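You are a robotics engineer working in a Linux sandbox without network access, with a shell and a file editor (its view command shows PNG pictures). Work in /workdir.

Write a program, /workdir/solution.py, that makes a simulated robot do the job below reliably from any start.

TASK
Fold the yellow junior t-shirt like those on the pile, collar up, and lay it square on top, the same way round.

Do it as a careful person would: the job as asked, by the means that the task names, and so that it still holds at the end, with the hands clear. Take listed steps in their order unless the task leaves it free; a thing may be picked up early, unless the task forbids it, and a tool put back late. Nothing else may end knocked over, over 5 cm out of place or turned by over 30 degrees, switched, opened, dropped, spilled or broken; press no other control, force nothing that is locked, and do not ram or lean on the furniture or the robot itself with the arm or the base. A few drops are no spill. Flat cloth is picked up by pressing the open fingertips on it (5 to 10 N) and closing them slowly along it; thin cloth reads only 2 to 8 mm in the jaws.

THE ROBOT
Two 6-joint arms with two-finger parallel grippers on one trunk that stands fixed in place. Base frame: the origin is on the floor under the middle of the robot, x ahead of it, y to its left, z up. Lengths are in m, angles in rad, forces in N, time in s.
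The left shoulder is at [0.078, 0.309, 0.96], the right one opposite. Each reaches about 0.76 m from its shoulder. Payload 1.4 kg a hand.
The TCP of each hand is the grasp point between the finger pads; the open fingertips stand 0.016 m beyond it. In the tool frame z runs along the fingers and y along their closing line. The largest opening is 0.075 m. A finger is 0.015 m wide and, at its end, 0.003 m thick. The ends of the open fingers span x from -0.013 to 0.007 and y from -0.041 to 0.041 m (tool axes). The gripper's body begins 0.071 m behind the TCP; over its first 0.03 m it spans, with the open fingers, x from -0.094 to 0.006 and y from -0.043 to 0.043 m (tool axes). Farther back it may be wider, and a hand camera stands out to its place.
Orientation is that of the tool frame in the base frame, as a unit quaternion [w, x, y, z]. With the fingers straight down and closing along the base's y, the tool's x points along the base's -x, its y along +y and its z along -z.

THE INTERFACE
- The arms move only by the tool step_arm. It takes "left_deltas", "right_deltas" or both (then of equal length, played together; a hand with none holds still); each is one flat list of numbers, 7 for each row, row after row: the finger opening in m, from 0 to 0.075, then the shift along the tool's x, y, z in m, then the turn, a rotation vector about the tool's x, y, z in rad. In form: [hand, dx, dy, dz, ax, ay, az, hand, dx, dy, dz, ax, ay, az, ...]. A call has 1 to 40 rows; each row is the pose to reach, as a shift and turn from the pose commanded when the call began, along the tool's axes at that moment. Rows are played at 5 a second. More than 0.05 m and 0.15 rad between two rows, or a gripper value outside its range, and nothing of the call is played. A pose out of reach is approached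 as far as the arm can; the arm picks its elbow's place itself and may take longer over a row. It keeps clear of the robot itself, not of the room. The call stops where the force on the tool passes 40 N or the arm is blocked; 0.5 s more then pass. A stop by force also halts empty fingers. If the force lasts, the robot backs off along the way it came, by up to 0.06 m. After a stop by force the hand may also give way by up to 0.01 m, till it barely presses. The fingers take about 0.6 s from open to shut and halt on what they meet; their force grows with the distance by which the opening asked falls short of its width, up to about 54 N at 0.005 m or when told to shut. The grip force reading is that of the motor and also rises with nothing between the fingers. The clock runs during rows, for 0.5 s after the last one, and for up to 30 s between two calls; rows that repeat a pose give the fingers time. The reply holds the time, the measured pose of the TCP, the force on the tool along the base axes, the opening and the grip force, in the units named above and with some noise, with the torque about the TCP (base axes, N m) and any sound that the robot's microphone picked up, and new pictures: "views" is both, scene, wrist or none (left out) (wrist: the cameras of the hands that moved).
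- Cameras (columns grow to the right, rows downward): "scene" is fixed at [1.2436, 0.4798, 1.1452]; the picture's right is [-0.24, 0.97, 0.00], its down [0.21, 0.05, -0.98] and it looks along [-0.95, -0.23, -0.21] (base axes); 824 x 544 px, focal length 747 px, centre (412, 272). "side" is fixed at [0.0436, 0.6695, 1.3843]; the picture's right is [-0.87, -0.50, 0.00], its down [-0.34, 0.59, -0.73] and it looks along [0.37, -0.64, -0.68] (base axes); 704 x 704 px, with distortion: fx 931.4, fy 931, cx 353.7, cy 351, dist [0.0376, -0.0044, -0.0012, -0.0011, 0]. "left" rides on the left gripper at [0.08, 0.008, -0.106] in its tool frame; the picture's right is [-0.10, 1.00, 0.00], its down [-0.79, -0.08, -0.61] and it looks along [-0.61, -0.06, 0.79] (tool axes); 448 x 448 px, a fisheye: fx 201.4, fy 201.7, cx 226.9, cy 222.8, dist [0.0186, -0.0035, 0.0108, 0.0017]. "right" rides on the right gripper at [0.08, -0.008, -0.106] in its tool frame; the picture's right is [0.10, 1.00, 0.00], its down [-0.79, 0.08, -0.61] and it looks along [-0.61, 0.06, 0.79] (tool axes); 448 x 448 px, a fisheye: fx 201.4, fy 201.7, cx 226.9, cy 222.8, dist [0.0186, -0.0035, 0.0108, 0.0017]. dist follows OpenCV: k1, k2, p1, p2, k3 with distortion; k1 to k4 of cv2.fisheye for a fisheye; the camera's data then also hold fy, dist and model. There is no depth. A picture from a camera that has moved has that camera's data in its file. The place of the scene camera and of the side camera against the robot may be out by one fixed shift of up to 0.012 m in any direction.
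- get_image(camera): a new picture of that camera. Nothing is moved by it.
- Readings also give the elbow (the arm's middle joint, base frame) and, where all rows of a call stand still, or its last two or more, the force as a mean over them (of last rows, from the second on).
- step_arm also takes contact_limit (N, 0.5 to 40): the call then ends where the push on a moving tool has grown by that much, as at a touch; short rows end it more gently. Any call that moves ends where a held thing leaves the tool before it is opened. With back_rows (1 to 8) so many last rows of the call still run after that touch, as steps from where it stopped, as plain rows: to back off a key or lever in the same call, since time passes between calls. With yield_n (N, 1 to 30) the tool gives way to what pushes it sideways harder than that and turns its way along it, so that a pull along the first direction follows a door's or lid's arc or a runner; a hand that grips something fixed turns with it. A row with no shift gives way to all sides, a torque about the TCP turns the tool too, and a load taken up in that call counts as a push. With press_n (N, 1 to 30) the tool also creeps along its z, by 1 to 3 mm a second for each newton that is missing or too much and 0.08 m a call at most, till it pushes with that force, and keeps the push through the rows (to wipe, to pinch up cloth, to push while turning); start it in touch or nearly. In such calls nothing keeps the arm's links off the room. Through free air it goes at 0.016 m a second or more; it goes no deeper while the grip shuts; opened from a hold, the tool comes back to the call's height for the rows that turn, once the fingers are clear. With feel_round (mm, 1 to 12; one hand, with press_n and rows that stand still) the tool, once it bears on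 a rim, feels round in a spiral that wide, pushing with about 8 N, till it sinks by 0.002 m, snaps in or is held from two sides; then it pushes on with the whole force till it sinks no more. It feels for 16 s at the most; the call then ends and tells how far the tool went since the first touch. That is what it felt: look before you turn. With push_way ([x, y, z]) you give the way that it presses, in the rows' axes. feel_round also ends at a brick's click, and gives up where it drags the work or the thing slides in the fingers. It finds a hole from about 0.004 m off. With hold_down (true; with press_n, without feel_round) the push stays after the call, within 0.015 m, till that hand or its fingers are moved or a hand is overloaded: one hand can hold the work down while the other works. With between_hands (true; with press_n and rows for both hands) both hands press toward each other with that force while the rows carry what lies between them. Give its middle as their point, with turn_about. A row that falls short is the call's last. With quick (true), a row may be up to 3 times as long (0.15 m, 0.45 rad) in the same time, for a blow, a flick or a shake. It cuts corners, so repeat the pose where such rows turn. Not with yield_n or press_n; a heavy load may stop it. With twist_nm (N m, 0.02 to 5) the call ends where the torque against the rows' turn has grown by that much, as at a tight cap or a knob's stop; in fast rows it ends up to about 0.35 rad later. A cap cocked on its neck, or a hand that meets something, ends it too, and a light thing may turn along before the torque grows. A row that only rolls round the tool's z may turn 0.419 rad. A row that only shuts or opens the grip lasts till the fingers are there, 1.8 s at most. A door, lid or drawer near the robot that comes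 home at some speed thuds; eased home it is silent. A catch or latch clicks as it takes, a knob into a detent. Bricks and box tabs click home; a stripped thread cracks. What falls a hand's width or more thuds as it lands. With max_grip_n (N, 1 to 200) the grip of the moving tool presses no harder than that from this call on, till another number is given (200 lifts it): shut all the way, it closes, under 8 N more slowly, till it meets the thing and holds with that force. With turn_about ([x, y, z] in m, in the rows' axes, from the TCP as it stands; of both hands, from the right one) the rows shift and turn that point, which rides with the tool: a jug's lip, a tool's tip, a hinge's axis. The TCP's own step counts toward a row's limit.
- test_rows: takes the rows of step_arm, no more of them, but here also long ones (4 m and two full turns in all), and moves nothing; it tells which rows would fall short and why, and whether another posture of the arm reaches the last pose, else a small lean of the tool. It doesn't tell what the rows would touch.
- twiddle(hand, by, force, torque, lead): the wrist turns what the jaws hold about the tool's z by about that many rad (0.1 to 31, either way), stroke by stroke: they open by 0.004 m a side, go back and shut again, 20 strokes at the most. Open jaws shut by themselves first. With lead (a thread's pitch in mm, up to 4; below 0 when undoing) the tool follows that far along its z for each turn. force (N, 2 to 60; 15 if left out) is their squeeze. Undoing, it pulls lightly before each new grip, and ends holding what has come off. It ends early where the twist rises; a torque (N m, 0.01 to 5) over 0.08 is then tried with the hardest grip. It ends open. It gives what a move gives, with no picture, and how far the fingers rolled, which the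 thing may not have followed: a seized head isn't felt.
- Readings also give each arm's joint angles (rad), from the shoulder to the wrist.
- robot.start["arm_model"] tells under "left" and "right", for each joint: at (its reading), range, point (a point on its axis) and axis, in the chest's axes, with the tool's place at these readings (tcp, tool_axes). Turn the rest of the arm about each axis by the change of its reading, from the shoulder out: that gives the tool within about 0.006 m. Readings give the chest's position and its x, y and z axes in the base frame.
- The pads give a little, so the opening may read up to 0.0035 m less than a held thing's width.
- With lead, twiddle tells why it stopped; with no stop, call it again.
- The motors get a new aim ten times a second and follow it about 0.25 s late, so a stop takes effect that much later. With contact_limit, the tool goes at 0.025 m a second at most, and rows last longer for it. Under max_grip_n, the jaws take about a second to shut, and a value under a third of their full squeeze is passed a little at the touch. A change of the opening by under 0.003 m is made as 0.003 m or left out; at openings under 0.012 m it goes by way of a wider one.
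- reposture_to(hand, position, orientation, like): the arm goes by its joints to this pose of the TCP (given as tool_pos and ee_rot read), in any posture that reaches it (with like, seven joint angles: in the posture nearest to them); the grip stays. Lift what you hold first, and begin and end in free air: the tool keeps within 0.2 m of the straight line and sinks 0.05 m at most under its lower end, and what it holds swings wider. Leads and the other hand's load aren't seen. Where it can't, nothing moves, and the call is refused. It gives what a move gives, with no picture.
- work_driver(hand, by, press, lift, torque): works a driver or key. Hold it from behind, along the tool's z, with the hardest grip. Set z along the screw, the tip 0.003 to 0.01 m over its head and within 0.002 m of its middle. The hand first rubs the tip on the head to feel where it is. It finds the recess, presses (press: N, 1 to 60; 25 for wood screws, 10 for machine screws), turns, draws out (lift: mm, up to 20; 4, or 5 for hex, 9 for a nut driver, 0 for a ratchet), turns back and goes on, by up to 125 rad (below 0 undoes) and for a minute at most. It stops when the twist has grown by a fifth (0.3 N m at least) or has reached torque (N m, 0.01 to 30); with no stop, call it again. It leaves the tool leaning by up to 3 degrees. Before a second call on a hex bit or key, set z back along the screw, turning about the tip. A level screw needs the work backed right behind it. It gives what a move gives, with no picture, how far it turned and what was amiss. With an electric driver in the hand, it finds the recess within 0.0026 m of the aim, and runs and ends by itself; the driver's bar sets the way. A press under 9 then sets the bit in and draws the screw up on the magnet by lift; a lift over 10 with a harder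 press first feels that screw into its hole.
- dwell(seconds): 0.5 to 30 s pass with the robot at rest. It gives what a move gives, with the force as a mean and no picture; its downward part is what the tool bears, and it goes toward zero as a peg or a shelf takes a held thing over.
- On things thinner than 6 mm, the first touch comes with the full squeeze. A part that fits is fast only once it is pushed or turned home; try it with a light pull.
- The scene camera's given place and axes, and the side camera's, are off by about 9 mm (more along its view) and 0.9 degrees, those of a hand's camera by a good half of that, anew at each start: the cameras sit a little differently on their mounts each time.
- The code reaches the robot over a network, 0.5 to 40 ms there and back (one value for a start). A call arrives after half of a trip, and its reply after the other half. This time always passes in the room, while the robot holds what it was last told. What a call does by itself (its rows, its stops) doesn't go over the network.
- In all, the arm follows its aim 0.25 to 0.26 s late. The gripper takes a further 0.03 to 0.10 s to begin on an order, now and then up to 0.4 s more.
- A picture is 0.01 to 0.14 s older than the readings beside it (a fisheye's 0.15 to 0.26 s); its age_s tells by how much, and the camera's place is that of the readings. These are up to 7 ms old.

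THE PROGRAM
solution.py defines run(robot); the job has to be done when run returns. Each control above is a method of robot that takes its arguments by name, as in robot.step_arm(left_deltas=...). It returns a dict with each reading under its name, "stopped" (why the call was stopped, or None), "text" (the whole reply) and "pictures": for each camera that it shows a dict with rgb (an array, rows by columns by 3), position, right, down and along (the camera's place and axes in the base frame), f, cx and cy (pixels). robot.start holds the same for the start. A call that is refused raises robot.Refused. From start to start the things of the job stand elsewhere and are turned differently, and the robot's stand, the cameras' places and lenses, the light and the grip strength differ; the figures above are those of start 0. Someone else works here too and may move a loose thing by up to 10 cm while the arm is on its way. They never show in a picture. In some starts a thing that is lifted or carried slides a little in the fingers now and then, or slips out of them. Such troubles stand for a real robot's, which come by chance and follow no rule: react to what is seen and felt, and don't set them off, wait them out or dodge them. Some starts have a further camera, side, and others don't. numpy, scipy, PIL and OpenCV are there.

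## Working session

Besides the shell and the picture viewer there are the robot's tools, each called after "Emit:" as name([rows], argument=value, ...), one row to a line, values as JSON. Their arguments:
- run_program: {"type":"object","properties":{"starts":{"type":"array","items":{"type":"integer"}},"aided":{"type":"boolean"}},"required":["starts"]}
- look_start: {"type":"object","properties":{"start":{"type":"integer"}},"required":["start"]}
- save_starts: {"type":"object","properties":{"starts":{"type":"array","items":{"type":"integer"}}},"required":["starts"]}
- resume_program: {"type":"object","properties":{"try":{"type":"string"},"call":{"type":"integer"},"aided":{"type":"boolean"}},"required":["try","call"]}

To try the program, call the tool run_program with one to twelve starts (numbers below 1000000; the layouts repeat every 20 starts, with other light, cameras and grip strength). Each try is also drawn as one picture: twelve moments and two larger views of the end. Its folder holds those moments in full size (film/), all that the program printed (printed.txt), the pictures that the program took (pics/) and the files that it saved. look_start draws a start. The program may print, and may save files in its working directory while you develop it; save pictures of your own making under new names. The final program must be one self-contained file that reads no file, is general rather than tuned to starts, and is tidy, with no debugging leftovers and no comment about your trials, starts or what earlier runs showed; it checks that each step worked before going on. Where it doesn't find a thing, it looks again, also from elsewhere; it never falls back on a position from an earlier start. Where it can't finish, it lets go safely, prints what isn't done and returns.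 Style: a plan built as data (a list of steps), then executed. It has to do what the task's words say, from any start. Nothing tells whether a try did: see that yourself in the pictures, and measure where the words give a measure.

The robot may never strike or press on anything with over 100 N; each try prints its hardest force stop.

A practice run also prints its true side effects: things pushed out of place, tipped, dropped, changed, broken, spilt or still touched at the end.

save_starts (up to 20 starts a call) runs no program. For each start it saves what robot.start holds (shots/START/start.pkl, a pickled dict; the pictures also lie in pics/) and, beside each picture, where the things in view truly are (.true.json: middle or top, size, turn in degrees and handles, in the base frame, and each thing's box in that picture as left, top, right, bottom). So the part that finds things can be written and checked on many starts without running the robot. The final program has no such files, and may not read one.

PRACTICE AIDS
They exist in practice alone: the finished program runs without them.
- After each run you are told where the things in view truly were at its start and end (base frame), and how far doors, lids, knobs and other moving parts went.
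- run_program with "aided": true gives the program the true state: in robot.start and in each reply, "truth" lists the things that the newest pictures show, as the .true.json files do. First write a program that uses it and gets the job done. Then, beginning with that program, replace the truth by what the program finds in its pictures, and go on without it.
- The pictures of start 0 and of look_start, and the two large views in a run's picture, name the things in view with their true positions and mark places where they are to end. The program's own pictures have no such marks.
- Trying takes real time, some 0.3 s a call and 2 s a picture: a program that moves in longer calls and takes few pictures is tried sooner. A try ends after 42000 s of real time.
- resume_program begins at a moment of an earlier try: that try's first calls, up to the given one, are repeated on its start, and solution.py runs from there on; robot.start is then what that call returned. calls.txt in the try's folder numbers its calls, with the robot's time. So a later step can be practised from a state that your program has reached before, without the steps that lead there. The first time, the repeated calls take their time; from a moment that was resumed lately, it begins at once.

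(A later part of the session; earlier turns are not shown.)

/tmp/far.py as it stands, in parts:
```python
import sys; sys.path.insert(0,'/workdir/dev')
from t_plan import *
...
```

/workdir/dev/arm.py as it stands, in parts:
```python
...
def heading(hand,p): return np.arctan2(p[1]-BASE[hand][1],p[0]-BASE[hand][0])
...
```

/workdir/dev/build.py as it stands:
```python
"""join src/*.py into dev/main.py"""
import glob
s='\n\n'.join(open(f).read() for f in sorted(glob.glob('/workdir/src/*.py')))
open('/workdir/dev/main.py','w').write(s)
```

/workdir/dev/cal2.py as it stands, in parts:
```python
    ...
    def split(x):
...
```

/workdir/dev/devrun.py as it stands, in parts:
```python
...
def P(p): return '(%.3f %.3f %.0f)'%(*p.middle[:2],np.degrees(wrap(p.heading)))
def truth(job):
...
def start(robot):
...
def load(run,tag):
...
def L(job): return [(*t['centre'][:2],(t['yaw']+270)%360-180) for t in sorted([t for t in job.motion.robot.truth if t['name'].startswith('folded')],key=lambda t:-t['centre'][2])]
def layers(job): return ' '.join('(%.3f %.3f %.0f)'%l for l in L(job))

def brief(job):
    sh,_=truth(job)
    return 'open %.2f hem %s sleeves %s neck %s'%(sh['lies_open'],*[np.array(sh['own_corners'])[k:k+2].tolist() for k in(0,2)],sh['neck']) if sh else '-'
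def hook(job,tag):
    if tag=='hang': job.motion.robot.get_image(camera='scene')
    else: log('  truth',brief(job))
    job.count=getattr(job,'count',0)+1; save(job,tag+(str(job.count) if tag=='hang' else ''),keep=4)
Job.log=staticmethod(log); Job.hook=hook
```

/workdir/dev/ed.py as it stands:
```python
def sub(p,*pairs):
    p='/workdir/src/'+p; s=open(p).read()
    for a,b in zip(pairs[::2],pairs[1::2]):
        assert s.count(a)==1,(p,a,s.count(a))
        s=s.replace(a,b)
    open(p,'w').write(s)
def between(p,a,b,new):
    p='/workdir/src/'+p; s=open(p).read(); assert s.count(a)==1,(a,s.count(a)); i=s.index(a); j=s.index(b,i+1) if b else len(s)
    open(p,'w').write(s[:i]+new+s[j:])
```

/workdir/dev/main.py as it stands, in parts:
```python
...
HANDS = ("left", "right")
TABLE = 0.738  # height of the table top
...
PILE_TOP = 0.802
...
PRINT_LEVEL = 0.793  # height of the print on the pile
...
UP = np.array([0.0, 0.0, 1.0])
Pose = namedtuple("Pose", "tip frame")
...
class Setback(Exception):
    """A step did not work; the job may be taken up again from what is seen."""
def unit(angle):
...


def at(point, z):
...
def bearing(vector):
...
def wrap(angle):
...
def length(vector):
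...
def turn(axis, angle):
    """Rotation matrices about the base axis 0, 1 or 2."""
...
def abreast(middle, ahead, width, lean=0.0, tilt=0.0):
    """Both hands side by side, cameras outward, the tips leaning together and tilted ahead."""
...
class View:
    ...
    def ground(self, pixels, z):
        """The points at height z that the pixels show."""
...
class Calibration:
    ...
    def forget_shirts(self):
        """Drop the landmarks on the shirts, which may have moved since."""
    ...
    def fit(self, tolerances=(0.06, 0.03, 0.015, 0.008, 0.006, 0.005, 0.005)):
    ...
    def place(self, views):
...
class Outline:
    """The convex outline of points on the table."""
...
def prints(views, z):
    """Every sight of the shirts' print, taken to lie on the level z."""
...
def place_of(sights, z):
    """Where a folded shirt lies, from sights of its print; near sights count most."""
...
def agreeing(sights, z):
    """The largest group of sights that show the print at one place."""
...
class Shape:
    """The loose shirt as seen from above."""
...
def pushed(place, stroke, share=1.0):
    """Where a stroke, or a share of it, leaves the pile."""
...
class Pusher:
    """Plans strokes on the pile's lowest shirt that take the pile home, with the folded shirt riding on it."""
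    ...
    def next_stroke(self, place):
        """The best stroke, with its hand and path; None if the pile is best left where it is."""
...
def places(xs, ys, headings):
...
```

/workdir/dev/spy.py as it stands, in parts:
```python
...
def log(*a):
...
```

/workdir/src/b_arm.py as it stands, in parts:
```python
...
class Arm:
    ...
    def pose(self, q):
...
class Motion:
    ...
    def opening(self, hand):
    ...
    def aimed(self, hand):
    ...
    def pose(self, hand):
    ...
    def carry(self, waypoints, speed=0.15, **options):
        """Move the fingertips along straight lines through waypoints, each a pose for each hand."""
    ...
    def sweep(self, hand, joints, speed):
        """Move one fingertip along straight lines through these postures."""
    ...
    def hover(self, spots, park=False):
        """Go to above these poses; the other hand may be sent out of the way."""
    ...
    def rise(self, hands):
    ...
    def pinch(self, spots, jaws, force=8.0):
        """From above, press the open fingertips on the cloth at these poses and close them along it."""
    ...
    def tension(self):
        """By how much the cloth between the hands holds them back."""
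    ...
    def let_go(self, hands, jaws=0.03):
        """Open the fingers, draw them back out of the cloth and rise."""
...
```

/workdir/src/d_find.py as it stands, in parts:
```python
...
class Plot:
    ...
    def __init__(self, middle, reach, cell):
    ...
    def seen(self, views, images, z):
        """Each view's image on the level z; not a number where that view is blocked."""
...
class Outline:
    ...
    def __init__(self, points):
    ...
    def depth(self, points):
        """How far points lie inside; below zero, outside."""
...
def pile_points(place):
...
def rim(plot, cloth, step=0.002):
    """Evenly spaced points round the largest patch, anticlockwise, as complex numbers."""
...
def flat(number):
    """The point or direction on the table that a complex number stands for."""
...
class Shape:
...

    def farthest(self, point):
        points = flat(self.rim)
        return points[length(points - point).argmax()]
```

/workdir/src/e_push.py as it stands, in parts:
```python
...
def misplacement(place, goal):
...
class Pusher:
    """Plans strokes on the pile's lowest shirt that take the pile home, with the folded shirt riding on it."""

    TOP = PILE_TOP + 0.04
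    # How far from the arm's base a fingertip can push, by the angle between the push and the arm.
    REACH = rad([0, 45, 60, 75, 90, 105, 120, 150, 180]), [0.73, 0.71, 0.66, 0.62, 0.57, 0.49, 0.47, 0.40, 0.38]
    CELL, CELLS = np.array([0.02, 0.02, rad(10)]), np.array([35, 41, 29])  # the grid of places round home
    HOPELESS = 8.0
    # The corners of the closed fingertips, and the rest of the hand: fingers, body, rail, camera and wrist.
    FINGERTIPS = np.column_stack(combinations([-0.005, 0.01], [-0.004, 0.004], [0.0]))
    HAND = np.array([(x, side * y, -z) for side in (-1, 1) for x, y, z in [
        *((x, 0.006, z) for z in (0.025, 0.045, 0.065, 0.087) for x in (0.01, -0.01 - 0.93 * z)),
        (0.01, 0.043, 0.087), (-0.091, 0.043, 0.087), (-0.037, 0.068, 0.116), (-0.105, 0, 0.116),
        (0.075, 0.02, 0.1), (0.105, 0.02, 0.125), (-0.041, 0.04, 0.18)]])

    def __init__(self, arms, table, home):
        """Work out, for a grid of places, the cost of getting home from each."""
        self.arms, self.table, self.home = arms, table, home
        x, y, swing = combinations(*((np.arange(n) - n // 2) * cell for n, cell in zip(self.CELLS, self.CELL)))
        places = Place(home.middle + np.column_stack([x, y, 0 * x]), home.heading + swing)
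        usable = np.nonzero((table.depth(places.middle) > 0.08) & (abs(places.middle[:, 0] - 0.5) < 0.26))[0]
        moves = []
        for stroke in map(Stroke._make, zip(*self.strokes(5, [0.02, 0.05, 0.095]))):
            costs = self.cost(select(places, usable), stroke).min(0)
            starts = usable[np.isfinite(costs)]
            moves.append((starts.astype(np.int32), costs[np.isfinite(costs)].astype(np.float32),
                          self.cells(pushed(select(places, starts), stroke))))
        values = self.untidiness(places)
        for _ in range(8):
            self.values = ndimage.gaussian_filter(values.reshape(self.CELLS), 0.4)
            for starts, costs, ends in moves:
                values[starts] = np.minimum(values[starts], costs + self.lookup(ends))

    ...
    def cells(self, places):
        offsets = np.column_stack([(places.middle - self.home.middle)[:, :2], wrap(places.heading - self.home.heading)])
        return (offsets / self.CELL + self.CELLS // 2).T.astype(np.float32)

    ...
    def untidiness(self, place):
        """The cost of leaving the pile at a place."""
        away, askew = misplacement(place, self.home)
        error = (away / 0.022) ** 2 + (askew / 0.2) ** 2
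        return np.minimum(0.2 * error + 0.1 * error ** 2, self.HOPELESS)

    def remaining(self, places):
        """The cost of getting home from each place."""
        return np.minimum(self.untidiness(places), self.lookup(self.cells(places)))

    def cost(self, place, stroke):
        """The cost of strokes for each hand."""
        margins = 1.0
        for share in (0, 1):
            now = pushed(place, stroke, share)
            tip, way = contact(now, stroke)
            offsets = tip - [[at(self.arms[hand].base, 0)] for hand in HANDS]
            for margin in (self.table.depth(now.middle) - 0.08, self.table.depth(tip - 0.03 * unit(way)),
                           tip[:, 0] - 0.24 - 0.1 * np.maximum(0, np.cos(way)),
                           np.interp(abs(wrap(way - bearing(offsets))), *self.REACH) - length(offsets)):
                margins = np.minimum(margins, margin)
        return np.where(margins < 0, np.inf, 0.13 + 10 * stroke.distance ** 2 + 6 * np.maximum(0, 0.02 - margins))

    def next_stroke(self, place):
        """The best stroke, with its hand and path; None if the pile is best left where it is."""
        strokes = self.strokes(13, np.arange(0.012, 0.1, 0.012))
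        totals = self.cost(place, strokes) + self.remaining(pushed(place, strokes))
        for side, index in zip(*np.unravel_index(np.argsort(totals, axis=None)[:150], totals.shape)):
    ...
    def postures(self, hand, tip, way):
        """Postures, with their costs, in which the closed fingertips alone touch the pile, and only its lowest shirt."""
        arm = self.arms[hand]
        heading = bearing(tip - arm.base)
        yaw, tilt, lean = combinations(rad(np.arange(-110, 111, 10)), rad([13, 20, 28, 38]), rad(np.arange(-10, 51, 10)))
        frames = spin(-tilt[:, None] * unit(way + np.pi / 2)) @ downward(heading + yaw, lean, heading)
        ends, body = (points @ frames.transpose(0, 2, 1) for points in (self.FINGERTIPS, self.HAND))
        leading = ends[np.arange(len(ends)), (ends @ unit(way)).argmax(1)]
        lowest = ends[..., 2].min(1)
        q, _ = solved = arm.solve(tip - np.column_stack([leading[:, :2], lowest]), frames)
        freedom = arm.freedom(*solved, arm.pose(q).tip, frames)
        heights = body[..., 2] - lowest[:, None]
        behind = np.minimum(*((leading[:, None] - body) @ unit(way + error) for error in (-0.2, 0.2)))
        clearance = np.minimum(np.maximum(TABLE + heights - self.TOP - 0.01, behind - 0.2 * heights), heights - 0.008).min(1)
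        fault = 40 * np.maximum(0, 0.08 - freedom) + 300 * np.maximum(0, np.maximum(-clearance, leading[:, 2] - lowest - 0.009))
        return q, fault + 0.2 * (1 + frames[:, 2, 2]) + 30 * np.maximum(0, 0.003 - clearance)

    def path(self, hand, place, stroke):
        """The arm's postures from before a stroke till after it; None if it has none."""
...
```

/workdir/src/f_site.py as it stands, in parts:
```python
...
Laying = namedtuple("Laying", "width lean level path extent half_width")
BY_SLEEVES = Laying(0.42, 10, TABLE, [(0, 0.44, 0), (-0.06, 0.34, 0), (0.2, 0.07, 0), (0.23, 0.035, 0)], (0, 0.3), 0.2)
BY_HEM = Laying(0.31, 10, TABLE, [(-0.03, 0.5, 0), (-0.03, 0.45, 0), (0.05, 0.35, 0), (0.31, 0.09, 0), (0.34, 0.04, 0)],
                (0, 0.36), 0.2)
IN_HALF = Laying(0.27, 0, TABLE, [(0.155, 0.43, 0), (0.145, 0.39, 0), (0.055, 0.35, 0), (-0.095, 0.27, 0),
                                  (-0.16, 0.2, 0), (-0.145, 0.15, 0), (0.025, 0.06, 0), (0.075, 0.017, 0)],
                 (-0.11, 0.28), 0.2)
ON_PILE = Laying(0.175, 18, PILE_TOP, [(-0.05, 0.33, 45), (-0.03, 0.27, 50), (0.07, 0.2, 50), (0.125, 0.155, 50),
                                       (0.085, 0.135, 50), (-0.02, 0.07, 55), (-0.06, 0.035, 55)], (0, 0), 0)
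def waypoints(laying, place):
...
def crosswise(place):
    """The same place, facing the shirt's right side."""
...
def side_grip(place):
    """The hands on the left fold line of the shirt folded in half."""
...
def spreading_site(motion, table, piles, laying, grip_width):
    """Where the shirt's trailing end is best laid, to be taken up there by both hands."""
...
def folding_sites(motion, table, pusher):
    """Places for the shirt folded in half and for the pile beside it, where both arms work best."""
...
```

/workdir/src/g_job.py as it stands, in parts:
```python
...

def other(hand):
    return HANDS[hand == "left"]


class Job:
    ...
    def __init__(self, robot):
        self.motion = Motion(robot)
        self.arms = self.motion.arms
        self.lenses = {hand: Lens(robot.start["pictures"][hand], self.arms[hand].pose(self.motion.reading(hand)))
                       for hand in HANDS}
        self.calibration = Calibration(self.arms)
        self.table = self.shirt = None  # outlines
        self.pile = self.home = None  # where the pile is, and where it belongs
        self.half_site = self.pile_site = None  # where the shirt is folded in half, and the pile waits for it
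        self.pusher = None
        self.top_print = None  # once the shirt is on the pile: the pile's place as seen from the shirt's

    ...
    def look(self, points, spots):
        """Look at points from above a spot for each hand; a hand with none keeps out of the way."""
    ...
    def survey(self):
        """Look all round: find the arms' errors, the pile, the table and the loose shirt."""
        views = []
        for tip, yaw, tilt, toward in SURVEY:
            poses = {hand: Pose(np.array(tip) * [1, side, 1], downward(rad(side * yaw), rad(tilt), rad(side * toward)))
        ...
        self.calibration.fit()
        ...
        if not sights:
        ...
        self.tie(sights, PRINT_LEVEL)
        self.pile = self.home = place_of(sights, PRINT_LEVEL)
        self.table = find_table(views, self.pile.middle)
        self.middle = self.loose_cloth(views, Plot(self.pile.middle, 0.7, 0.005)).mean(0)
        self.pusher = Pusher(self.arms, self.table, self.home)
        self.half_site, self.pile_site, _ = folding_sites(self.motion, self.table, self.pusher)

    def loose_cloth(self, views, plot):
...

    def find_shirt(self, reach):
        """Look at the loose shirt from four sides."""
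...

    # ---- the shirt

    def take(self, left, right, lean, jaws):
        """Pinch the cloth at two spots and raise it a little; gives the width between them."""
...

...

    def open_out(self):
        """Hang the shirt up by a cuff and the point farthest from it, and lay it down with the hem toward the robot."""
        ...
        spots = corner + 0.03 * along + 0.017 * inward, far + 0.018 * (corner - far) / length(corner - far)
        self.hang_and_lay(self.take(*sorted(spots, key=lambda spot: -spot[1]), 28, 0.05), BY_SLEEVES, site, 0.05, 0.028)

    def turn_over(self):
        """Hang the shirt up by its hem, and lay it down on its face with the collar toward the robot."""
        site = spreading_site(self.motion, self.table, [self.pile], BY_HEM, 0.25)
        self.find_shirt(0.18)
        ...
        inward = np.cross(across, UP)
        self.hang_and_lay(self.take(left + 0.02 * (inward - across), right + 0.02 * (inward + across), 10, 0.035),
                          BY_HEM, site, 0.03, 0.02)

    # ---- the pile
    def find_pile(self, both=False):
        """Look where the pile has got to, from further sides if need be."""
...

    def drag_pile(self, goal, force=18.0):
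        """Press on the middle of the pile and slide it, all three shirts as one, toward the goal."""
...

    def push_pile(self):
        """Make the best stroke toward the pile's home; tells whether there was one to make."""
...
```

```bash
cd /workdir/dev && cat > /tmp/e1.py <<'E'
import sys; sys.path.insert(0,'/workdir/dev')
from ed import *
sub('d_find.py','''    def farthest(self, point):''','''    def shoulders(self, heading):
        """A spot just inside the left and the right shoulder, the collar pointing against this heading."""
        turned = self.rim * np.exp(-1j * heading)
        tip = turned.real.min()
        slices = [turned.imag[turned.real < tip + depth] for depth in (0.005, 0.01, 0.02, 0.03, 0.05, 0.07)]
        neck = tip + 1j * np.mean([(part.min() + part.max()) / 2 for part in slices])
        first = abs(turned - neck).argmin()
        spots = []
        for side in (1, -1):
            order = (first - side * np.arange(len(turned))) % len(turned)
            reach = abs(turned[order] - neck)
            inner, outer = (self.rim[order[np.argmax(reach > distance)]] for distance in (0.06, 0.125))
            way = (outer - inner) / abs(outer - inner)
            spots.append(flat(outer + way * (0.005 - side * 0.025j)))
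        return spots

    def in_half(self, seen):
        """The place of the shirt folded in half, square to its fold and centred on its print, and its length."""
        turned = (self.rim - seen.middle @ [1, 1j, 0]) * np.exp(-1j * seen.heading)
        fold = turned[(turned.real < 0) & (abs(turned.imag) < 0.11)]
        slope, back = np.polyfit(fold.imag, fold.real, 1)
        front = turned.real[abs(turned.imag) < 0.08].max()
        return Place(seen.middle + (back + front) / 2 * unit(seen.heading), seen.heading - np.arctan(slope)), front - back

    def farthest(self, point):''')
sub('e_push.py','''    """Plans strokes on the pile's lowest shirt that take the pile home, with the folded shirt riding on it."""

    TOP = PILE_TOP + 0.04
    # How far from the arm's base a fingertip can push, by the angle between the push and the arm.
    REACH = rad([0, 45, 60, 75, 90, 105, 120, 150, 180]), [0.73, 0.71, 0.66, 0.62, 0.57, 0.49, 0.47, 0.40, 0.38]
    CELL, CELLS = np.array([0.02, 0.02, rad(10)]), np.array([35, 41, 29])  # the grid of places round home
''','''    """Plans strokes on the pile's lowest shirt that take the pile to a goal."""

    # The pile's top, and how far from the arm's base a fingertip can push it, by the angle between
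    # the push and the arm: without and with the folded shirt riding on it.
    ANGLES = rad([0, 45, 60, 75, 90, 105, 120, 150, 180])
    BARE = PILE_TOP + 0.003, [0.74, 0.72, 0.68, 0.68, 0.655, 0.605, 0.515, 0.455, 0.415]
    LADEN = PILE_TOP + 0.04, [0.73, 0.71, 0.66, 0.62, 0.57, 0.49, 0.47, 0.40, 0.38]
    CELL, CELLS = np.array([0.02, 0.02, rad(10)]), np.array([35, 41, 29])  # the grid of places round the goal
''','''    def __init__(self, arms, table, home):
        """Work out, for a grid of places, the cost of getting home from each."""
        self.arms, self.table, self.home = arms, table, home
''','''    def __init__(self, arms, table, goal, load, obstacle=None):
        """Work out, for a grid of places, the cost of getting to the goal from each."""
        self.arms, self.table, self.goal, self.obstacle = arms, table, goal, obstacle
        self.top, self.reach = load
''','places = Place(home.middle + np.column_stack([x, y, 0 * x]), home.heading + swing)','places = Place(goal.middle + np.column_stack([x, y, 0 * x]), goal.heading + swing)',
'for _ in range(8):','for _ in range(14):',
'(places.middle - self.home.middle)[:, :2], wrap(places.heading - self.home.heading)','(places.middle - self.goal.middle)[:, :2], wrap(places.heading - self.goal.heading)',
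'misplacement(place, self.home)','misplacement(place, self.goal)',
'The cost of getting home from each place.','The cost of getting to the goal from each place.',
'np.interp(abs(wrap(way - bearing(offsets))), *self.REACH)','np.interp(abs(wrap(way - bearing(offsets))), self.ANGLES, self.reach)',
'''        margins = 1.0
''','''        margins, trespass = 1.0, 0.0
''','''                margins = np.minimum(margins, margin)
        return np.where(margins < 0, np.inf, 0.13 + 10 * stroke.distance ** 2 + 6 * np.maximum(0, 0.02 - margins))
''','''                margins = np.minimum(margins, margin)
            if self.obstacle:
                points = np.concatenate([pile_points(now)[..., [0, 2, 6, 8], :], (tip - 0.03 * unit(way))[:, None]], 1)
                trespass += np.maximum(0, self.obstacle.depth(points).max(1) + 0.01)
        return np.where(margins < 0, np.inf,
                        0.13 + 10 * stroke.distance ** 2 + 6 * np.maximum(0, 0.02 - margins) + 10 * trespass)
''','self.TOP - 0.01','self.top - 0.01')
E
python3 /tmp/e1.py; cat /tmp/far.py | head -60; cat t_plan.py
```

```text
import sys; sys.path.insert(0,'/workdir/dev')
from t_plan import *
class Bare(Pusher):
    TOP=PILE_TOP+.003; REACH=rad([0,45,60,75,90,105,120,150,180]),[.74,.72,.68,.68,.655,.605,.515,.455,.415]
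for s in map(int,sys.argv[1:]):
    arms,T,pile,sh=get(s); m=M(arms); pu=Pusher(arms,T,pile); A,B,c=folding_sites(m,T,pu)
    for B in [B]+([Place(B.middle+[.03,0,0],B.heading),Place(B.middle+[-.03,0,0],B.heading)] if s in(4,6,18) else []):
        po=Bare(arms,T,B); p=pile; L=[]; v=po.remaining(Place(p.middle[None],np.array([p.heading])))[0]
        for k in range(14):
            r=po.next_stroke(p)
            if r is None: break
            h,st,_=r; L.append('%s%d:%.2f'%(h[0],st.face,st.distance)); p=pushed(p,st)
        d,an=misplacement(p,B); path=waypoints(ON_PILE,crosswise(B))
        print(s,P(pile),'B',P(B),'strain %.2f V %.2f'%(strain(m,[path[k] for k in (0,3,-1)]),v),*L,'left %.3f %.0f'%(d,np.degrees(an)),flush=True)
from surv import *
class M(Motion):
    def __init__(s,arms): s.arms=arms; s.aim={h:arms[h].parked for h in HANDS}
P=lambda p:'(%.2f %.2f %d)'%(*p.middle[:2],np.degrees(p.heading))
import os
def get(s):
    f=f'/tmp/tab{s}.pkl'
    if not os.path.exists(f):
        C,sh,pl=survey(s); pile=Place(at(pl['centre'],0),rad(pl['yaw']+90)); pickle.dump((C.arms,find_table(C.views,pile.middle),pile,sh),open(f,'wb'))
    return pickle.load(open(f,'rb'))
if __name__=='__main__':
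  for s in map(int,sys.argv[1:]):
    arms,T,pile,sh=get(s); m=M(arms)
    t=time.time(); pu=Pusher(arms,T,pile); t0=time.time()-t; t=time.time(); A,B,c=folding_sites(m,T,pu); t=time.time()-t
    out=f'{s} pile {P(pile)} A {P(A)} B {P(B)} cost {c:.2f} back {pu.remaining(Place(B.middle[None],B.heading[None]))[0]:.2f} {t0:.0f}+{t:.0f}s '
    p=B; L=[]; t=time.time()
    for k in range(10):
        r=pu.next_stroke(p)
        if r is None: break
        h,st,_=r; L.append('%s%d:%.2f'%(h[0],st.face,st.distance)); p=pushed(p,st)
    d,an=misplacement(p,pile); out+=f'{" ".join(L)} left {d:.3f} {np.degrees(an):.0f} {time.time()-t:.0f}s'
    print(out,flush=True)
```

```bash
cd /workdir/dev && cat > /tmp/e2.py <<'E'
import sys; sys.path.insert(0,'/workdir/dev')
from ed import *
sub('f_site.py','''ON_PILE = Laying(''','''BY_SIDE = Laying(0.17, 22, TABLE, [(-0.09, 0.05, 0), (-0.02, 0.2, 0), (0.02, 0.36, 0)], (0, 0), 0)
ON_PILE = Laying(''')
between('g_job.py','    def take(self','    def open_out','''    def take(self, spots, jaws, least=0.0008):
        """Pinch the cloth at a spot for each hand."""
        self.motion.jaws.update(dict.fromkeys(HANDS, jaws))
        self.motion.hover(spots)
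        self.motion.pinch(spots, jaws)
        self.check_hold(least)

    def check_hold(self, least=0.0008):
        for hand in HANDS:
            if self.motion.opening(hand) < least:
                raise Setback(f"the {hand} hand holds too little cloth")

    def hang_and_lay(self, left, right, hold, laying, site):
        """Pinch the cloth at two spots, lift it, draw it taut by feel, and lay it down."""
        width = length(left - right)
        spots = abreast(at((left + right) / 2, TABLE), bearing(left - right) - np.pi / 2, width, rad(hold.lean))
        self.take(spots, hold.jaws)
        path = [{hand: Pose(tip + height * UP, frame) for hand, (tip, frame) in spots.items()} for height in (0.02, 0.14)]
        while width < 0.56:
            self.motion.carry(path + waypoints(laying._replace(width=width), site)[:1])
            excess = self.motion.tension() - hold.tension
            self.log('   width %.3f tension %.3f' % (width, excess + hold.tension))
            if excess > -0.008:
                width -= np.clip(excess / 0.6, -0.02, 0.04)
                break
            path, width = [], width + hold.stride
        self.check_hold()
        self.hook('hang')
        self.motion.carry(waypoints(laying._replace(width=width), site))
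        self.check_hold()
        self.motion.let_go(HANDS)
        self.middle = site.middle + np.mean(laying.extent) * unit(site.heading)
        self.heading = site.heading

''')
sub('g_job.py','''        self.hang_and_lay(self.take(*sorted(spots, key=lambda spot: -spot[1]), 28, 0.05), BY_SLEEVES, site, 0.05, 0.028)
''','''        self.hang_and_lay(*sorted(spots, key=lambda spot: -spot[1]), SLEEVES, BY_SLEEVES, site)
''','''        site = spreading_site(self.motion, self.table, [self.pile], BY_HEM, 0.25)''','''        site = spreading_site(self.motion, self.table, [self.pile, self.pile_site], BY_HEM, 0.25)''',
'''        self.hang_and_lay(self.take(left + 0.02 * (inward - across), right + 0.02 * (inward + across), 10, 0.035),
                          BY_HEM, site, 0.03, 0.02)
''','''        self.hang_and_lay(left + 0.02 * (inward - across), right + 0.02 * (inward + across), HEM, BY_HEM, site)

    def fold_in_half(self):
        """Hang the shirt up by its shoulders, and lay it down in two layers with the print on top."""
        self.find_shirt(0.2)
        self.hook('shoulders')
        self.hang_and_lay(*self.shirt.shoulders(self.heading), SHOULDERS, IN_HALF, self.half_site)
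        self.middle = self.half_site.middle

    def fold_onto_pile(self):
        """Lift the shirt by one fold line, so that this side falls behind, and lay it on the pile over the other."""
        views = self.find_shirt(0.17)
        self.hook('half')
        z = TABLE + 0.015
        sights = agreeing([sight for sight in prints(views, z)
                           if length(sight.view.ground(sight.flag, z) - self.middle) < 0.1], z)
        if not sights:
            raise Setback("the print does not show")
        half, size = self.shirt.in_half(place_of(sights, z))
        self.log('   half', half, size, place_of(sights, z))
        self.take(side_grip(half), 0.07)
        self.motion.carry(waypoints(BY_SIDE, crosswise(half)) + waypoints(ON_PILE, crosswise(self.pile))[:1])
        self.check_hold()
        self.hook('hang')
        self.motion.carry(waypoints(ON_PILE, crosswise(self.pile))[1:], 0.11)
        self.motion.let_go(HANDS, 0.025)

    def inspect(self):
        """Look how the folded shirt lies on the pile."""
        self.middle, z = self.pile.middle, PILE_TOP + 0.025
        sights = agreeing(prints(self.look_round(0.15), z), z)
        self.hook('laid')
        if not sights:
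            raise Setback("the print does not show")
        seen = place_of(sights, z)
        self.top_print = (self.pile.middle - seen.middle) @ turn(2, seen.heading), wrap(self.pile.heading - seen.heading)
        self.log('   top print', self.top_print)
''','''def other(hand):''','''# How cloth is pinched (lean of the fingers, their opening) and drawn taut (step in width, pull on the hands).
Hold = namedtuple("Hold", "lean jaws stride tension")
SLEEVES, HEM, SHOULDERS = Hold(28, 0.05, 0.05, 0.028), Hold(10, 0.035, 0.03, 0.02), Hold(10, 0.035, 0.02, 0.018)


def other(hand):''',
'''        self.pile = self.home = place_of(sights, PRINT_LEVEL)
''','''        self.pile = place_of(sights, PRINT_LEVEL)
''','''        self.pusher = Pusher(self.arms, self.table, self.home)
        self.half_site, self.pile_site, _ = folding_sites(self.motion, self.table, self.pusher)
''','''        self.find_pile(both=True)
        self.choose_sites()

    def choose_sites(self):
        self.way_back = Pusher(self.arms, self.table, self.pile, Pusher.LADEN)
        self.half_site, self.pile_site, _ = folding_sites(self.motion, self.table, self.way_back)
''','        self.pusher = None\n','        self.way_back = None  # plans the pushes that take the pile home\n')
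between('g_job.py','    def find_shirt(self','    # ---- the shirt','''    def look_round(self, reach):
        """Look at the loose shirt from four sides."""
        points = at(self.middle, TABLE) + np.vstack([reach * unit(np.arange(8) * np.pi / 4), np.zeros(3)])
        self.calibration.forget_shirts()
        views = []
        for way in rad([45, 135]):
            views += self.look(points, {"left": self.middle + 0.14 * unit(way), "right": self.middle - 0.14 * unit(way)})
        self.calibration.fit()
        return views

    def find_shirt(self, reach):
        views = self.look_round(reach)
        self.shirt = Shape(views, self.middle, self.table, self.pile)
        self.middle = self.shirt.middle
        return views

''')
between('g_job.py','    def drag_pile(self',None,'''    def push_pile(self, pusher):
        """Push the pile, stroke by stroke, till no stroke takes it nearer to its goal."""
        for _ in range(18):
            best = pusher.next_stroke(self.pile)
            if not best:
                break
            hand, stroke, path = best
            self.motion.jaws[hand] = 0.002
            self.motion.hover({hand: self.arms[hand].pose(path[0])}, park=True)
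            self.motion.carry([{hand: self.arms[hand].pose(path[0])}], 0.1)
            self.motion.sweep(hand, np.vstack([self.motion.aimed(hand), path]), 0.06)
            self.motion.rise([hand])
            self.pile = pushed(self.pile, stroke)
            self.log('   stroke', hand, stroke, self.pile)
            self.find_pile()
            self.hook('pushed')
        away, askew = misplacement(self.pile, pusher.goal)
        if away > 0.045 or askew > rad(25):
            raise Setback("the pile is not where it should be")

    def fetch_pile(self):
        """Slide the pile to where both hands can lay the shirt on it."""
        if self.home is None:
            before = self.pile
            self.find_pile()
            self.home = self.pile
            if misplacement(before, self.home)[0] > 0.015:
                self.choose_sites()
        self.find_shirt(0.2)
        self.push_pile(Pusher(self.arms, self.table, self.pile_site, Pusher.BARE, Outline(flat(self.shirt.rim))))
        self.find_pile(both=True)

    def return_pile(self):
        self.push_pile(self.way_back)
''')
E
python3 /tmp/e2.py && python3 build.py && cat > /tmp/sh.py <<'E'
import sys; sys.path.insert(0,'/workdir/dev')
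from devrun import *
for s in (16,10,13,1,18,14,6):
    job,_=load(f'066_start{s}','shoulders'); sh,pl=truth(job); S=job.shirt; h=job.heading; N=np.array(sh['neck'])
    l,r=S.shoulders(h); print(s,(l-N)@turn(2,h),(r-N)@turn(2,h))
    m=job.motion; t=time.time()
    job.pile=pl; job.choose_sites(); print('  A',P(job.half_site),'B',P(job.pile_site),'pile',P(pl),round(time.time()-t))
    t=time.time(); po=Pusher(job.arms,job.table,job.pile_site,Pusher.BARE,Outline(flat(S.rim))); p=pl; L=[]
    for k in range(18):
        r=po.next_stroke(p)
        if r is None: break
        hh,st,_=r; L.append('%s%d:%.2f'%(hh[0],st.face,st.distance)); p=pushed(p,st)
    print('  ',*L,P(p),round(time.time()-t),'depth %.3f'%po.obstacle.depth(pile_points(p)).max(),flush=True)
E
/usr/bin/time -v python3 /tmp/sh.py 2>&1 | egrep -v "^\s+[A-Z][a-z].*:" ; /usr/bin/time -f %M true
```

```text
bash: line 680: /usr/bin/time: No such file or directorybash: /usr/bin/time: No such file or directory
```

```bash
cd /workdir/dev && echo "import resource; print(resource.getrusage(0).ru_maxrss)" >> /tmp/sh.py && python3 /tmp/sh.py
```

```text
16 [ 0.078  0.096 -0.743] [ 0.068 -0.113 -0.743]
  A (0.440 0.020 55) B (0.430 -0.280 60) pile (0.485 -0.338 -4) 9
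   r3:0.08 r1:0.08 r1:0.05 r0:0.02 (0.421 -0.283 59) 33 depth -0.010
10 [ 0.077  0.096 -0.745] [ 0.074 -0.11  -0.745]
  A (0.440 -0.020 45) B (0.400 -0.360 80) pile (0.430 -0.311 -2) 8
   l3:0.06 r2:0.06 r0:0.05 (0.400 -0.367 79) 21 depth -0.167
13 [ 0.081  0.097 -0.743] [ 0.078 -0.108 -0.743]
  A (0.475 0.020 35) B (0.430 -0.320 80) pile (0.505 -0.154 -14) 4
   l3:0.08 r1:0.06 r3:0.05 l2:0.10 r2:0.01 (0.428 -0.316 80) 13 depth -0.213
1 [ 0.081  0.101 -0.745] [ 0.082 -0.094 -0.745]Traceback (most recent call last):
  File "/tmp/sh.py", line 7, in <module>
    job.pile=pl; job.choose_sites(); print('  A',P(job.half_site),'B',P(job.pile_site),'pile',P(pl),round(time.time()-t))
                 ~~~~~~~~~~~~~~~~^^
  File "/workdir/dev/main.py", line 1252, in choose_sites
    self.way_back = Pusher(self.arms, self.table, self.pile, Pusher.LADEN)
                    ~~~~~~^^^^^^^^^^^^^^^^^^^^^^^^^^^^^^^^^^^^^^^^^^^^^^^^
  File "/workdir/dev/main.py", line 973, in __init__
    places = Place(goal.middle + np.column_stack([x, y, 0 * x]), goal.heading + swing)
                   ^^^^^^^^^^^
AttributeError: 'NoneType' object has no attribute 'middle'
```

```bash
cd /workdir/dev && python3 - <<'E'
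from ed import *
sub('g_job.py','Outline(flat(self.shirt.rim))','Outline(flat(self.shirt.rim[::25]))')
E
python3 build.py; sed -i 's/job.pile=pl;/pl=job.pile;/; s/flat(S.rim)/flat(S.rim[::25])/; s/(16,10,13,1,18,14,6)/(1,18,14,6)/' /tmp/sh.py; python3 /tmp/sh.py; free -m; ls -la /workdir/runs/066_start16/*.pkl; cat /workdir/runs/066_start16/log.txt | cut -c1-150
```

```text
1 [ 0.081  0.101 -0.745] [ 0.082 -0.094 -0.745]
  A (0.440 0.020 45) B (0.430 -0.320 80) pile (0.472 -0.471 6) 5
   r1:0.02 r1:0.10 r1:0.05 r0:0.05 r2:0.05 (0.433 -0.322 79) 12 depth -0.094
18 [ 0.07   0.105 -0.745] [ 0.07  -0.113 -0.745]
  A (0.440 0.180 35) B (0.580 -0.160 70) pile (0.635 -0.126 71) 4
   l2:0.05 r0:0.08 l2:0.07 (0.589 -0.158 72) 6 depth -0.110
14 [ 0.076  0.103 -0.746] [ 0.076 -0.104 -0.746]
  A (0.440 -0.020 45) B (0.400 -0.320 70) pile (0.290 -0.421 13) 4
   r3:0.05 r1:0.10 r1:0.06 r3:0.10 r1:0.04 r0:0.05 (0.403 -0.325 70) 12 depth -0.110
6 [ 0.071  0.109 -0.742] [ 0.078 -0.099 -0.742]
  A (0.440 0.180 35) B (0.580 -0.120 60) pile (0.692 0.015 31) 4
   l3:0.02 l3:0.01 r1:0.02 l3:0.10 r1:0.10 l3:0.07 l3:0.10 r1:0.10 l3:0.05 (0.595 -0.122 55) 7 depth -0.078
220336
               total        used        free      shared  buff/cache   available
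Mem:            3984         359        3392          13         459        3625
Swap:              0           0           0
-rw-r--r-- 1 agent agent 23819781 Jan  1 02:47 /workdir/runs/066_start16/ck_hang2_72.7_0.382_-0.087.pkl
-rw-r--r-- 1 agent agent 24443814 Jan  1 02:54 /workdir/runs/066_start16/ck_hang4_106.1_0.301_-0.104.pkl
-rw-r--r-- 1 agent agent 23819985 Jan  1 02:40 /workdir/runs/066_start16/ck_heap_51.5_0.412_-0.145.pkl
-rw-r--r-- 1 agent agent 24443544 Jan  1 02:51 /workdir/runs/066_start16/ck_hem_89.3_0.399_0.036.pkl
-rw-r--r-- 1 agent agent 24965452 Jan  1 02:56 /workdir/runs/066_start16/ck_shoulders_123.4_0.382_-0.014.pkl
  [1] step_arm t=1.6 real=2 rows=5 stop=None l:[0.405, 0.142, 0.986] F[-4, 1, -3] g0.0146 r:[0.409, -0.144, 0.986] F[-5, -2, -3] g0.0152
  [2] step_arm t=5.4 real=4 rows=15 stop=None l:[0.492, 0.26, 0.985] F[5, -2, 2] g0.0146 r:[0.49, -0.26, 0.987] F[4, 2, 1] g0.0152
  [3] step_arm t=9.0 real=4 rows=14 stop=None l:[0.544, 0.242, 1.072] F[2, -1, 0] g0.0146 r:[0.544, -0.244, 1.073] F[4, 1, 2] g0.0152
  [4] step_arm t=12.4 real=3 rows=13 stop=None l:[0.585, 0.202, 0.961] F[-2, 0, 0] g0.0146 r:[0.582, -0.199, 0.965] F[-1, 0, 1] g0.0152
  [5] step_arm t=16.6 real=4 rows=17 stop=None l:[0.326, 0.212, 0.938] F[3, 0, 1] g0.0146 r:[0.325, -0.21, 0.938] F[4, 0, 1] g0.0152
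  [6] step_arm t=22.0 real=4 rows=23 stop=None l:[0.415, 0.353, 0.981] F[-4, -2, -2] g0.0146 r:[0.416, -0.354, 0.983] F[-3, 1, -1] g0.0152
  [7] step_arm t=25.8 real=4 rows=15 stop=None l:[0.411, 0.414, 1.001] F[-5, 0, -3] g0.0146 r:[0.41, -0.411, 1.002] F[-4, 0, -1] g0.0152
  [8] step_arm t=38.4 real=8 rows=16 stop=None l:[0.354, 0.416, 0.967] F[3, 1, 0] g0.0146 r:[0.487, -0.26, 0.94] F[-4, -1, 0] g0.0152
  [9] step_arm t=43.8 real=5 rows=24 stop=None l:[0.376, -0.296, 0.964] F[-3, 7, -1] g0.0146 r:[0.367, -0.424, 0.971] F[5, -2, 2] g0.0152
pile (0.487 -0.336 -4) (0.485 -0.338 -4)
  [10] step_arm t=47.2 real=4 rows=11 stop=None l:[0.507, 0.026, 0.954] F[6, -4, 1] g0.0146 r:[0.408, -0.132, 0.949] F[3, 1, 1] g0.0152
  [11] step_arm t=51.5 real=4 rows=17 stop=None l:[0.412, 0.077, 0.945] F[4, -2, 1] g0.0146 r:[0.529, -0.145, 0.962] F[-8, -3, -3] g0.0152
  truth open 0.21 hem [[0.375, -0.045, 0.742], [0.421, -0.053, 0.742]] sleeves [[0.47, -0.1, 0.741], [0.378, 0.058, 0.741]] neck [0.466, 0.0, 0.741]
== CK heap call 11 t=51.5
  [12] step_arm t=55.0 real=2 rows=11 stop=None l:[0.354, 0.06, 0.897] F[4, -3, 2] g0.0496 r:[0.474, -0.106, 0.91] F[6, 2, 1] g0.0502
  [13] step_arm t=57.0 real=15 rows=7 stop=None l:[0.354, 0.057, 0.787] F[0, 0, 2] g0.0496 r:[0.477, -0.104, 0.791] F[1, 1, 0] g0.0502
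  [14] step_arm t=58.1 real=23 rows=3 stop=None l:[0.357, 0.056, 0.755] F[0, -1, 3] g0.0496 r:[0.476, -0.104, 0.76] F[1, 0, 5] g0.0502
  [15] step_arm t=58.9 real=15 rows=1 stop=None l:[0.361, 0.052, 0.754] F[-3, 2, 9] g0.0496 r:[0.476, -0.104, 0.759] F[-4, -2, 5] g0.0504
  [16] step_arm t=62.6 real=101 rows=8 stop=None l:[0.359, 0.052, 0.753] F[-2, 0, 8] g0.0034 r:[0.471, -0.108, 0.757] F[0, 0, 9] g0.005
  [17] step_arm t=67.2 real=131 rows=19 stop=None l:[0.355, 0.215, 1.171] F[1, -1, -2] g0.0034 r:[0.306, 0.028, 1.191] F[3, 3, 6] g0.0048
   width 0.181 tension 0.002
  [18] step_arm t=68.2 real=29 rows=2 stop=None l:[0.362, 0.238, 1.176] F[-1, -1, -4] g0.0034 r:[0.296, 0.005, 1.192] F[2, 3, 4] g0.0048
   width 0.231 tension 0.002
  [19] step_arm t=69.3 real=28 rows=3 stop=None l:[0.366, 0.26, 1.179] F[1, -2, 2] g0.0034 r:[0.291, -0.02, 1.189] F[1, 2, 4] g0.0048
   width 0.281 tension 0.002
  [20] step_arm t=70.4 real=24 rows=2 stop=None l:[0.371, 0.283, 1.18] F[-2, 0, -3] g0.0034 r:[0.284, -0.042, 1.193] F[-1, 0, -3] g0.0048
   width 0.331 tension 0.003
  [21] step_arm t=71.5 real=25 rows=3 stop=None l:[0.378, 0.303, 1.179] F[0, -2, 0] g0.0034 r:[0.284, -0.067, 1.191] F[-3, 0, -6] g0.0048
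   width 0.381 tension 0.009
  [22] step_arm t=72.7 real=29 rows=3 stop=None l:[0.382, 0.317, 1.178] F[-1, -5, 0] g0.0034 r:[0.281, -0.087, 1.195] F[1, 6, 0] g0.0048
   width 0.431 tension 0.026
== CK hang2 call 23 t=72.7
  [24] step_arm t=78.1 real=142 rows=24 stop=None l:[0.61, 0.267, 0.79] F[-9, 1, -1] g0.0034 r:[0.509, -0.14, 0.798] F[-7, -1, 0] g0.0046
  [25] step_arm t=79.9 real=35 rows=3 stop=None l:[0.614, 0.272, 0.791] F[1, 0, 1] g0.0304 r:[0.51, -0.135, 0.799] F[1, 1, 0] g0.0296
  [26] step_arm t=81.1 real=17 rows=3 stop=None l:[0.603, 0.281, 0.828] F[-5, 0, -1] g0.0304 r:[0.5, -0.158, 0.831] F[-1, 0, -3] g0.0296
  [27] step_arm t=82.5 real=8 rows=4 stop=None l:[0.604, 0.284, 0.908] F[-2, 0, -1] g0.0304 r:[0.501, -0.157, 0.91] F[0, -1, -2] g0.0296
  [28] step_arm t=86.5 real=4 rows=7 stop=None l:[0.549, 0.194, 1.006] F[4, -1, 1] g0.0154 r:[0.433, -0.005, 1.031] F[4, 3, 2] g0.0146
  [29] step_arm t=89.3 real=3 rows=10 stop=None l:[0.398, 0.186, 0.983] F[3, 0, 2] g0.0154 r:[0.504, 0.036, 1.075] F[1, 0, 1] g0.0146
  truth open 0.56 hem [[0.363, 0.207, 0.742], [0.348, -0.076, 0.742]] sleeves [[0.518, -0.14, 0.764], [0.627, 0.25, 0.744]] neck [0.511, 0.063, 0.742]
== CK hem call 29 t=89.3
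  [30] step_arm t=92.9 real=2 rows=11 stop=None l:[0.38, 0.194, 0.905] F[-6, 1, -3] g0.0354 r:[0.363, -0.061, 0.905] F[4, 4, 1] g0.0346
  [31] step_arm t=94.8 real=2 rows=7 stop=None l:[0.386, 0.191, 0.789] F[0, 0, 1] g0.0354 r:[0.364, -0.062, 0.791] F[0, 0, 1] g0.0346
  [32] step_arm t=96.0 real=10 rows=3 stop=None l:[0.385, 0.19, 0.757] F[1, 0, 6] g0.0354 r:[0.364, -0.061, 0.761] F[0, 0, 7] g0.0346
  [33] step_arm t=96.7 real=14 rows=1 stop=None l:[0.385, 0.19, 0.756] F[-2, 1, 9] g0.0354 r:[0.365, -0.061, 0.76] F[-1, -1, 9] g0.0346
  [34] step_arm t=99.9 real=62 rows=8 stop=None l:[0.379, 0.192, 0.756] F[0, 0, 11] g0.0032 r:[0.36, -0.061, 0.76] F[2, 2, 10] g0.0036
  [35] step_arm t=104.8 real=57 rows=21 stop=None l:[0.304, 0.175, 1.238] F[-1, -2, -2] g0.0028 r:[0.296, -0.094, 1.251] F[2, 2, 3] g0.0036
   width 0.250 tension 0.003
  [36] step_arm t=106.1 real=9 rows=4 stop=None l:[0.301, 0.186, 1.239] F[0, -1, -2] g0.0028 r:[0.297, -0.104, 1.252] F[1, 3, 5] g0.0036
   width 0.280 tension 0.013
== CK hang4 call 37 t=106.1
  [38] step_arm t=112.4 real=96 rows=28 stop=None l:[0.671, 0.184, 0.791] F[-10, 0, 1] g0.0028 r:[0.672, -0.103, 0.804] F[-12, -2, 0] g0.0036
  [39] step_arm t=113.7 real=17 rows=3 stop=None l:[0.674, 0.188, 0.791] F[-1, -1, 0] g0.0298 r:[0.675, -0.106, 0.805] F[-1, 0, 0] g0.0296
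  [40] step_arm t=114.9 real=1 rows=3 stop=None l:[0.648, 0.204, 0.821] F[7, -2, -1] g0.0298 r:[0.652, -0.126, 0.836] F[8, 2, -1] g0.0296
  [41] step_arm t=116.3 real=1 rows=4 stop=None l:[0.644, 0.205, 0.889] F[-2, 0, -1] g0.0298 r:[0.652, -0.126, 0.911] F[-8, -3, -3] g0.0296
  [42] step_arm t=118.9 real=3 rows=10 stop=None l:[0.495, 0.056, 1.031] F[3, -2, 1] g0.0156 r:[0.41, -0.093, 1.095] F[2, 0, 2] g0.015
  [43] step_arm t=123.4 real=4 rows=18 stop=None l:[0.382, 0.133, 1.082] F[2, -2, 1] g0.0156 r:[0.531, -0.014, 0.951] F[-4, -3, -2] g0.015
  truth open 0.79 hem [[0.682, 0.193, 0.759], [0.687, -0.088, 0.75]] sleeves [[0.449, -0.159, 0.748], [0.402, 0.209, 0.751]] neck [0.329, 0.04, 0.743]
== CK shoulders call 43 t=123.4
```

```bash
cd /workdir && df -h . | tail -1 && python3 - <<'E'
s=open('dev/devrun.py').read()
s=s.replace("""    else: log('  truth',brief(job))
""","""    elif tag=='pushed': log('  pile',P(job.pile),'true',layers(job)); return
    else: log('  truth',brief(job),'pile',P(job.pile),layers(job))
""").replace("""sh['neck']) if sh""","""sh['neck'])+' corners %s top %s'%(sh['corners'],sh['top_z']) if sh""")
s+='''
def steps(job,*names):
    try:
        for n in names: log('>>',n); getattr(job,n)()
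        log('>> done')
    except Exception as e:
        log('>> FAILED',repr(e),traceback.format_exc()[-600:])
    import resource; log('mem',resource.getrusage(0).ru_maxrss//1024,'cpu',round(time.process_time()))
def number(): return int(os.getcwd().split('_start')[1].split('_')[0])
'''
open('dev/devrun.py','w').write(s)
E
cat > solution.py <<'E'
import sys; sys.path.insert(0,'/workdir/dev')
from devrun import *
def run(robot):
    job,_=start(robot)
    steps(job,'survey','open_out','turn_over','fetch_pile','fold_in_half','fold_onto_pile','inspect','return_pile')
E
```

```text
/dev/vda        252G  4.6G   77G   6% /
```

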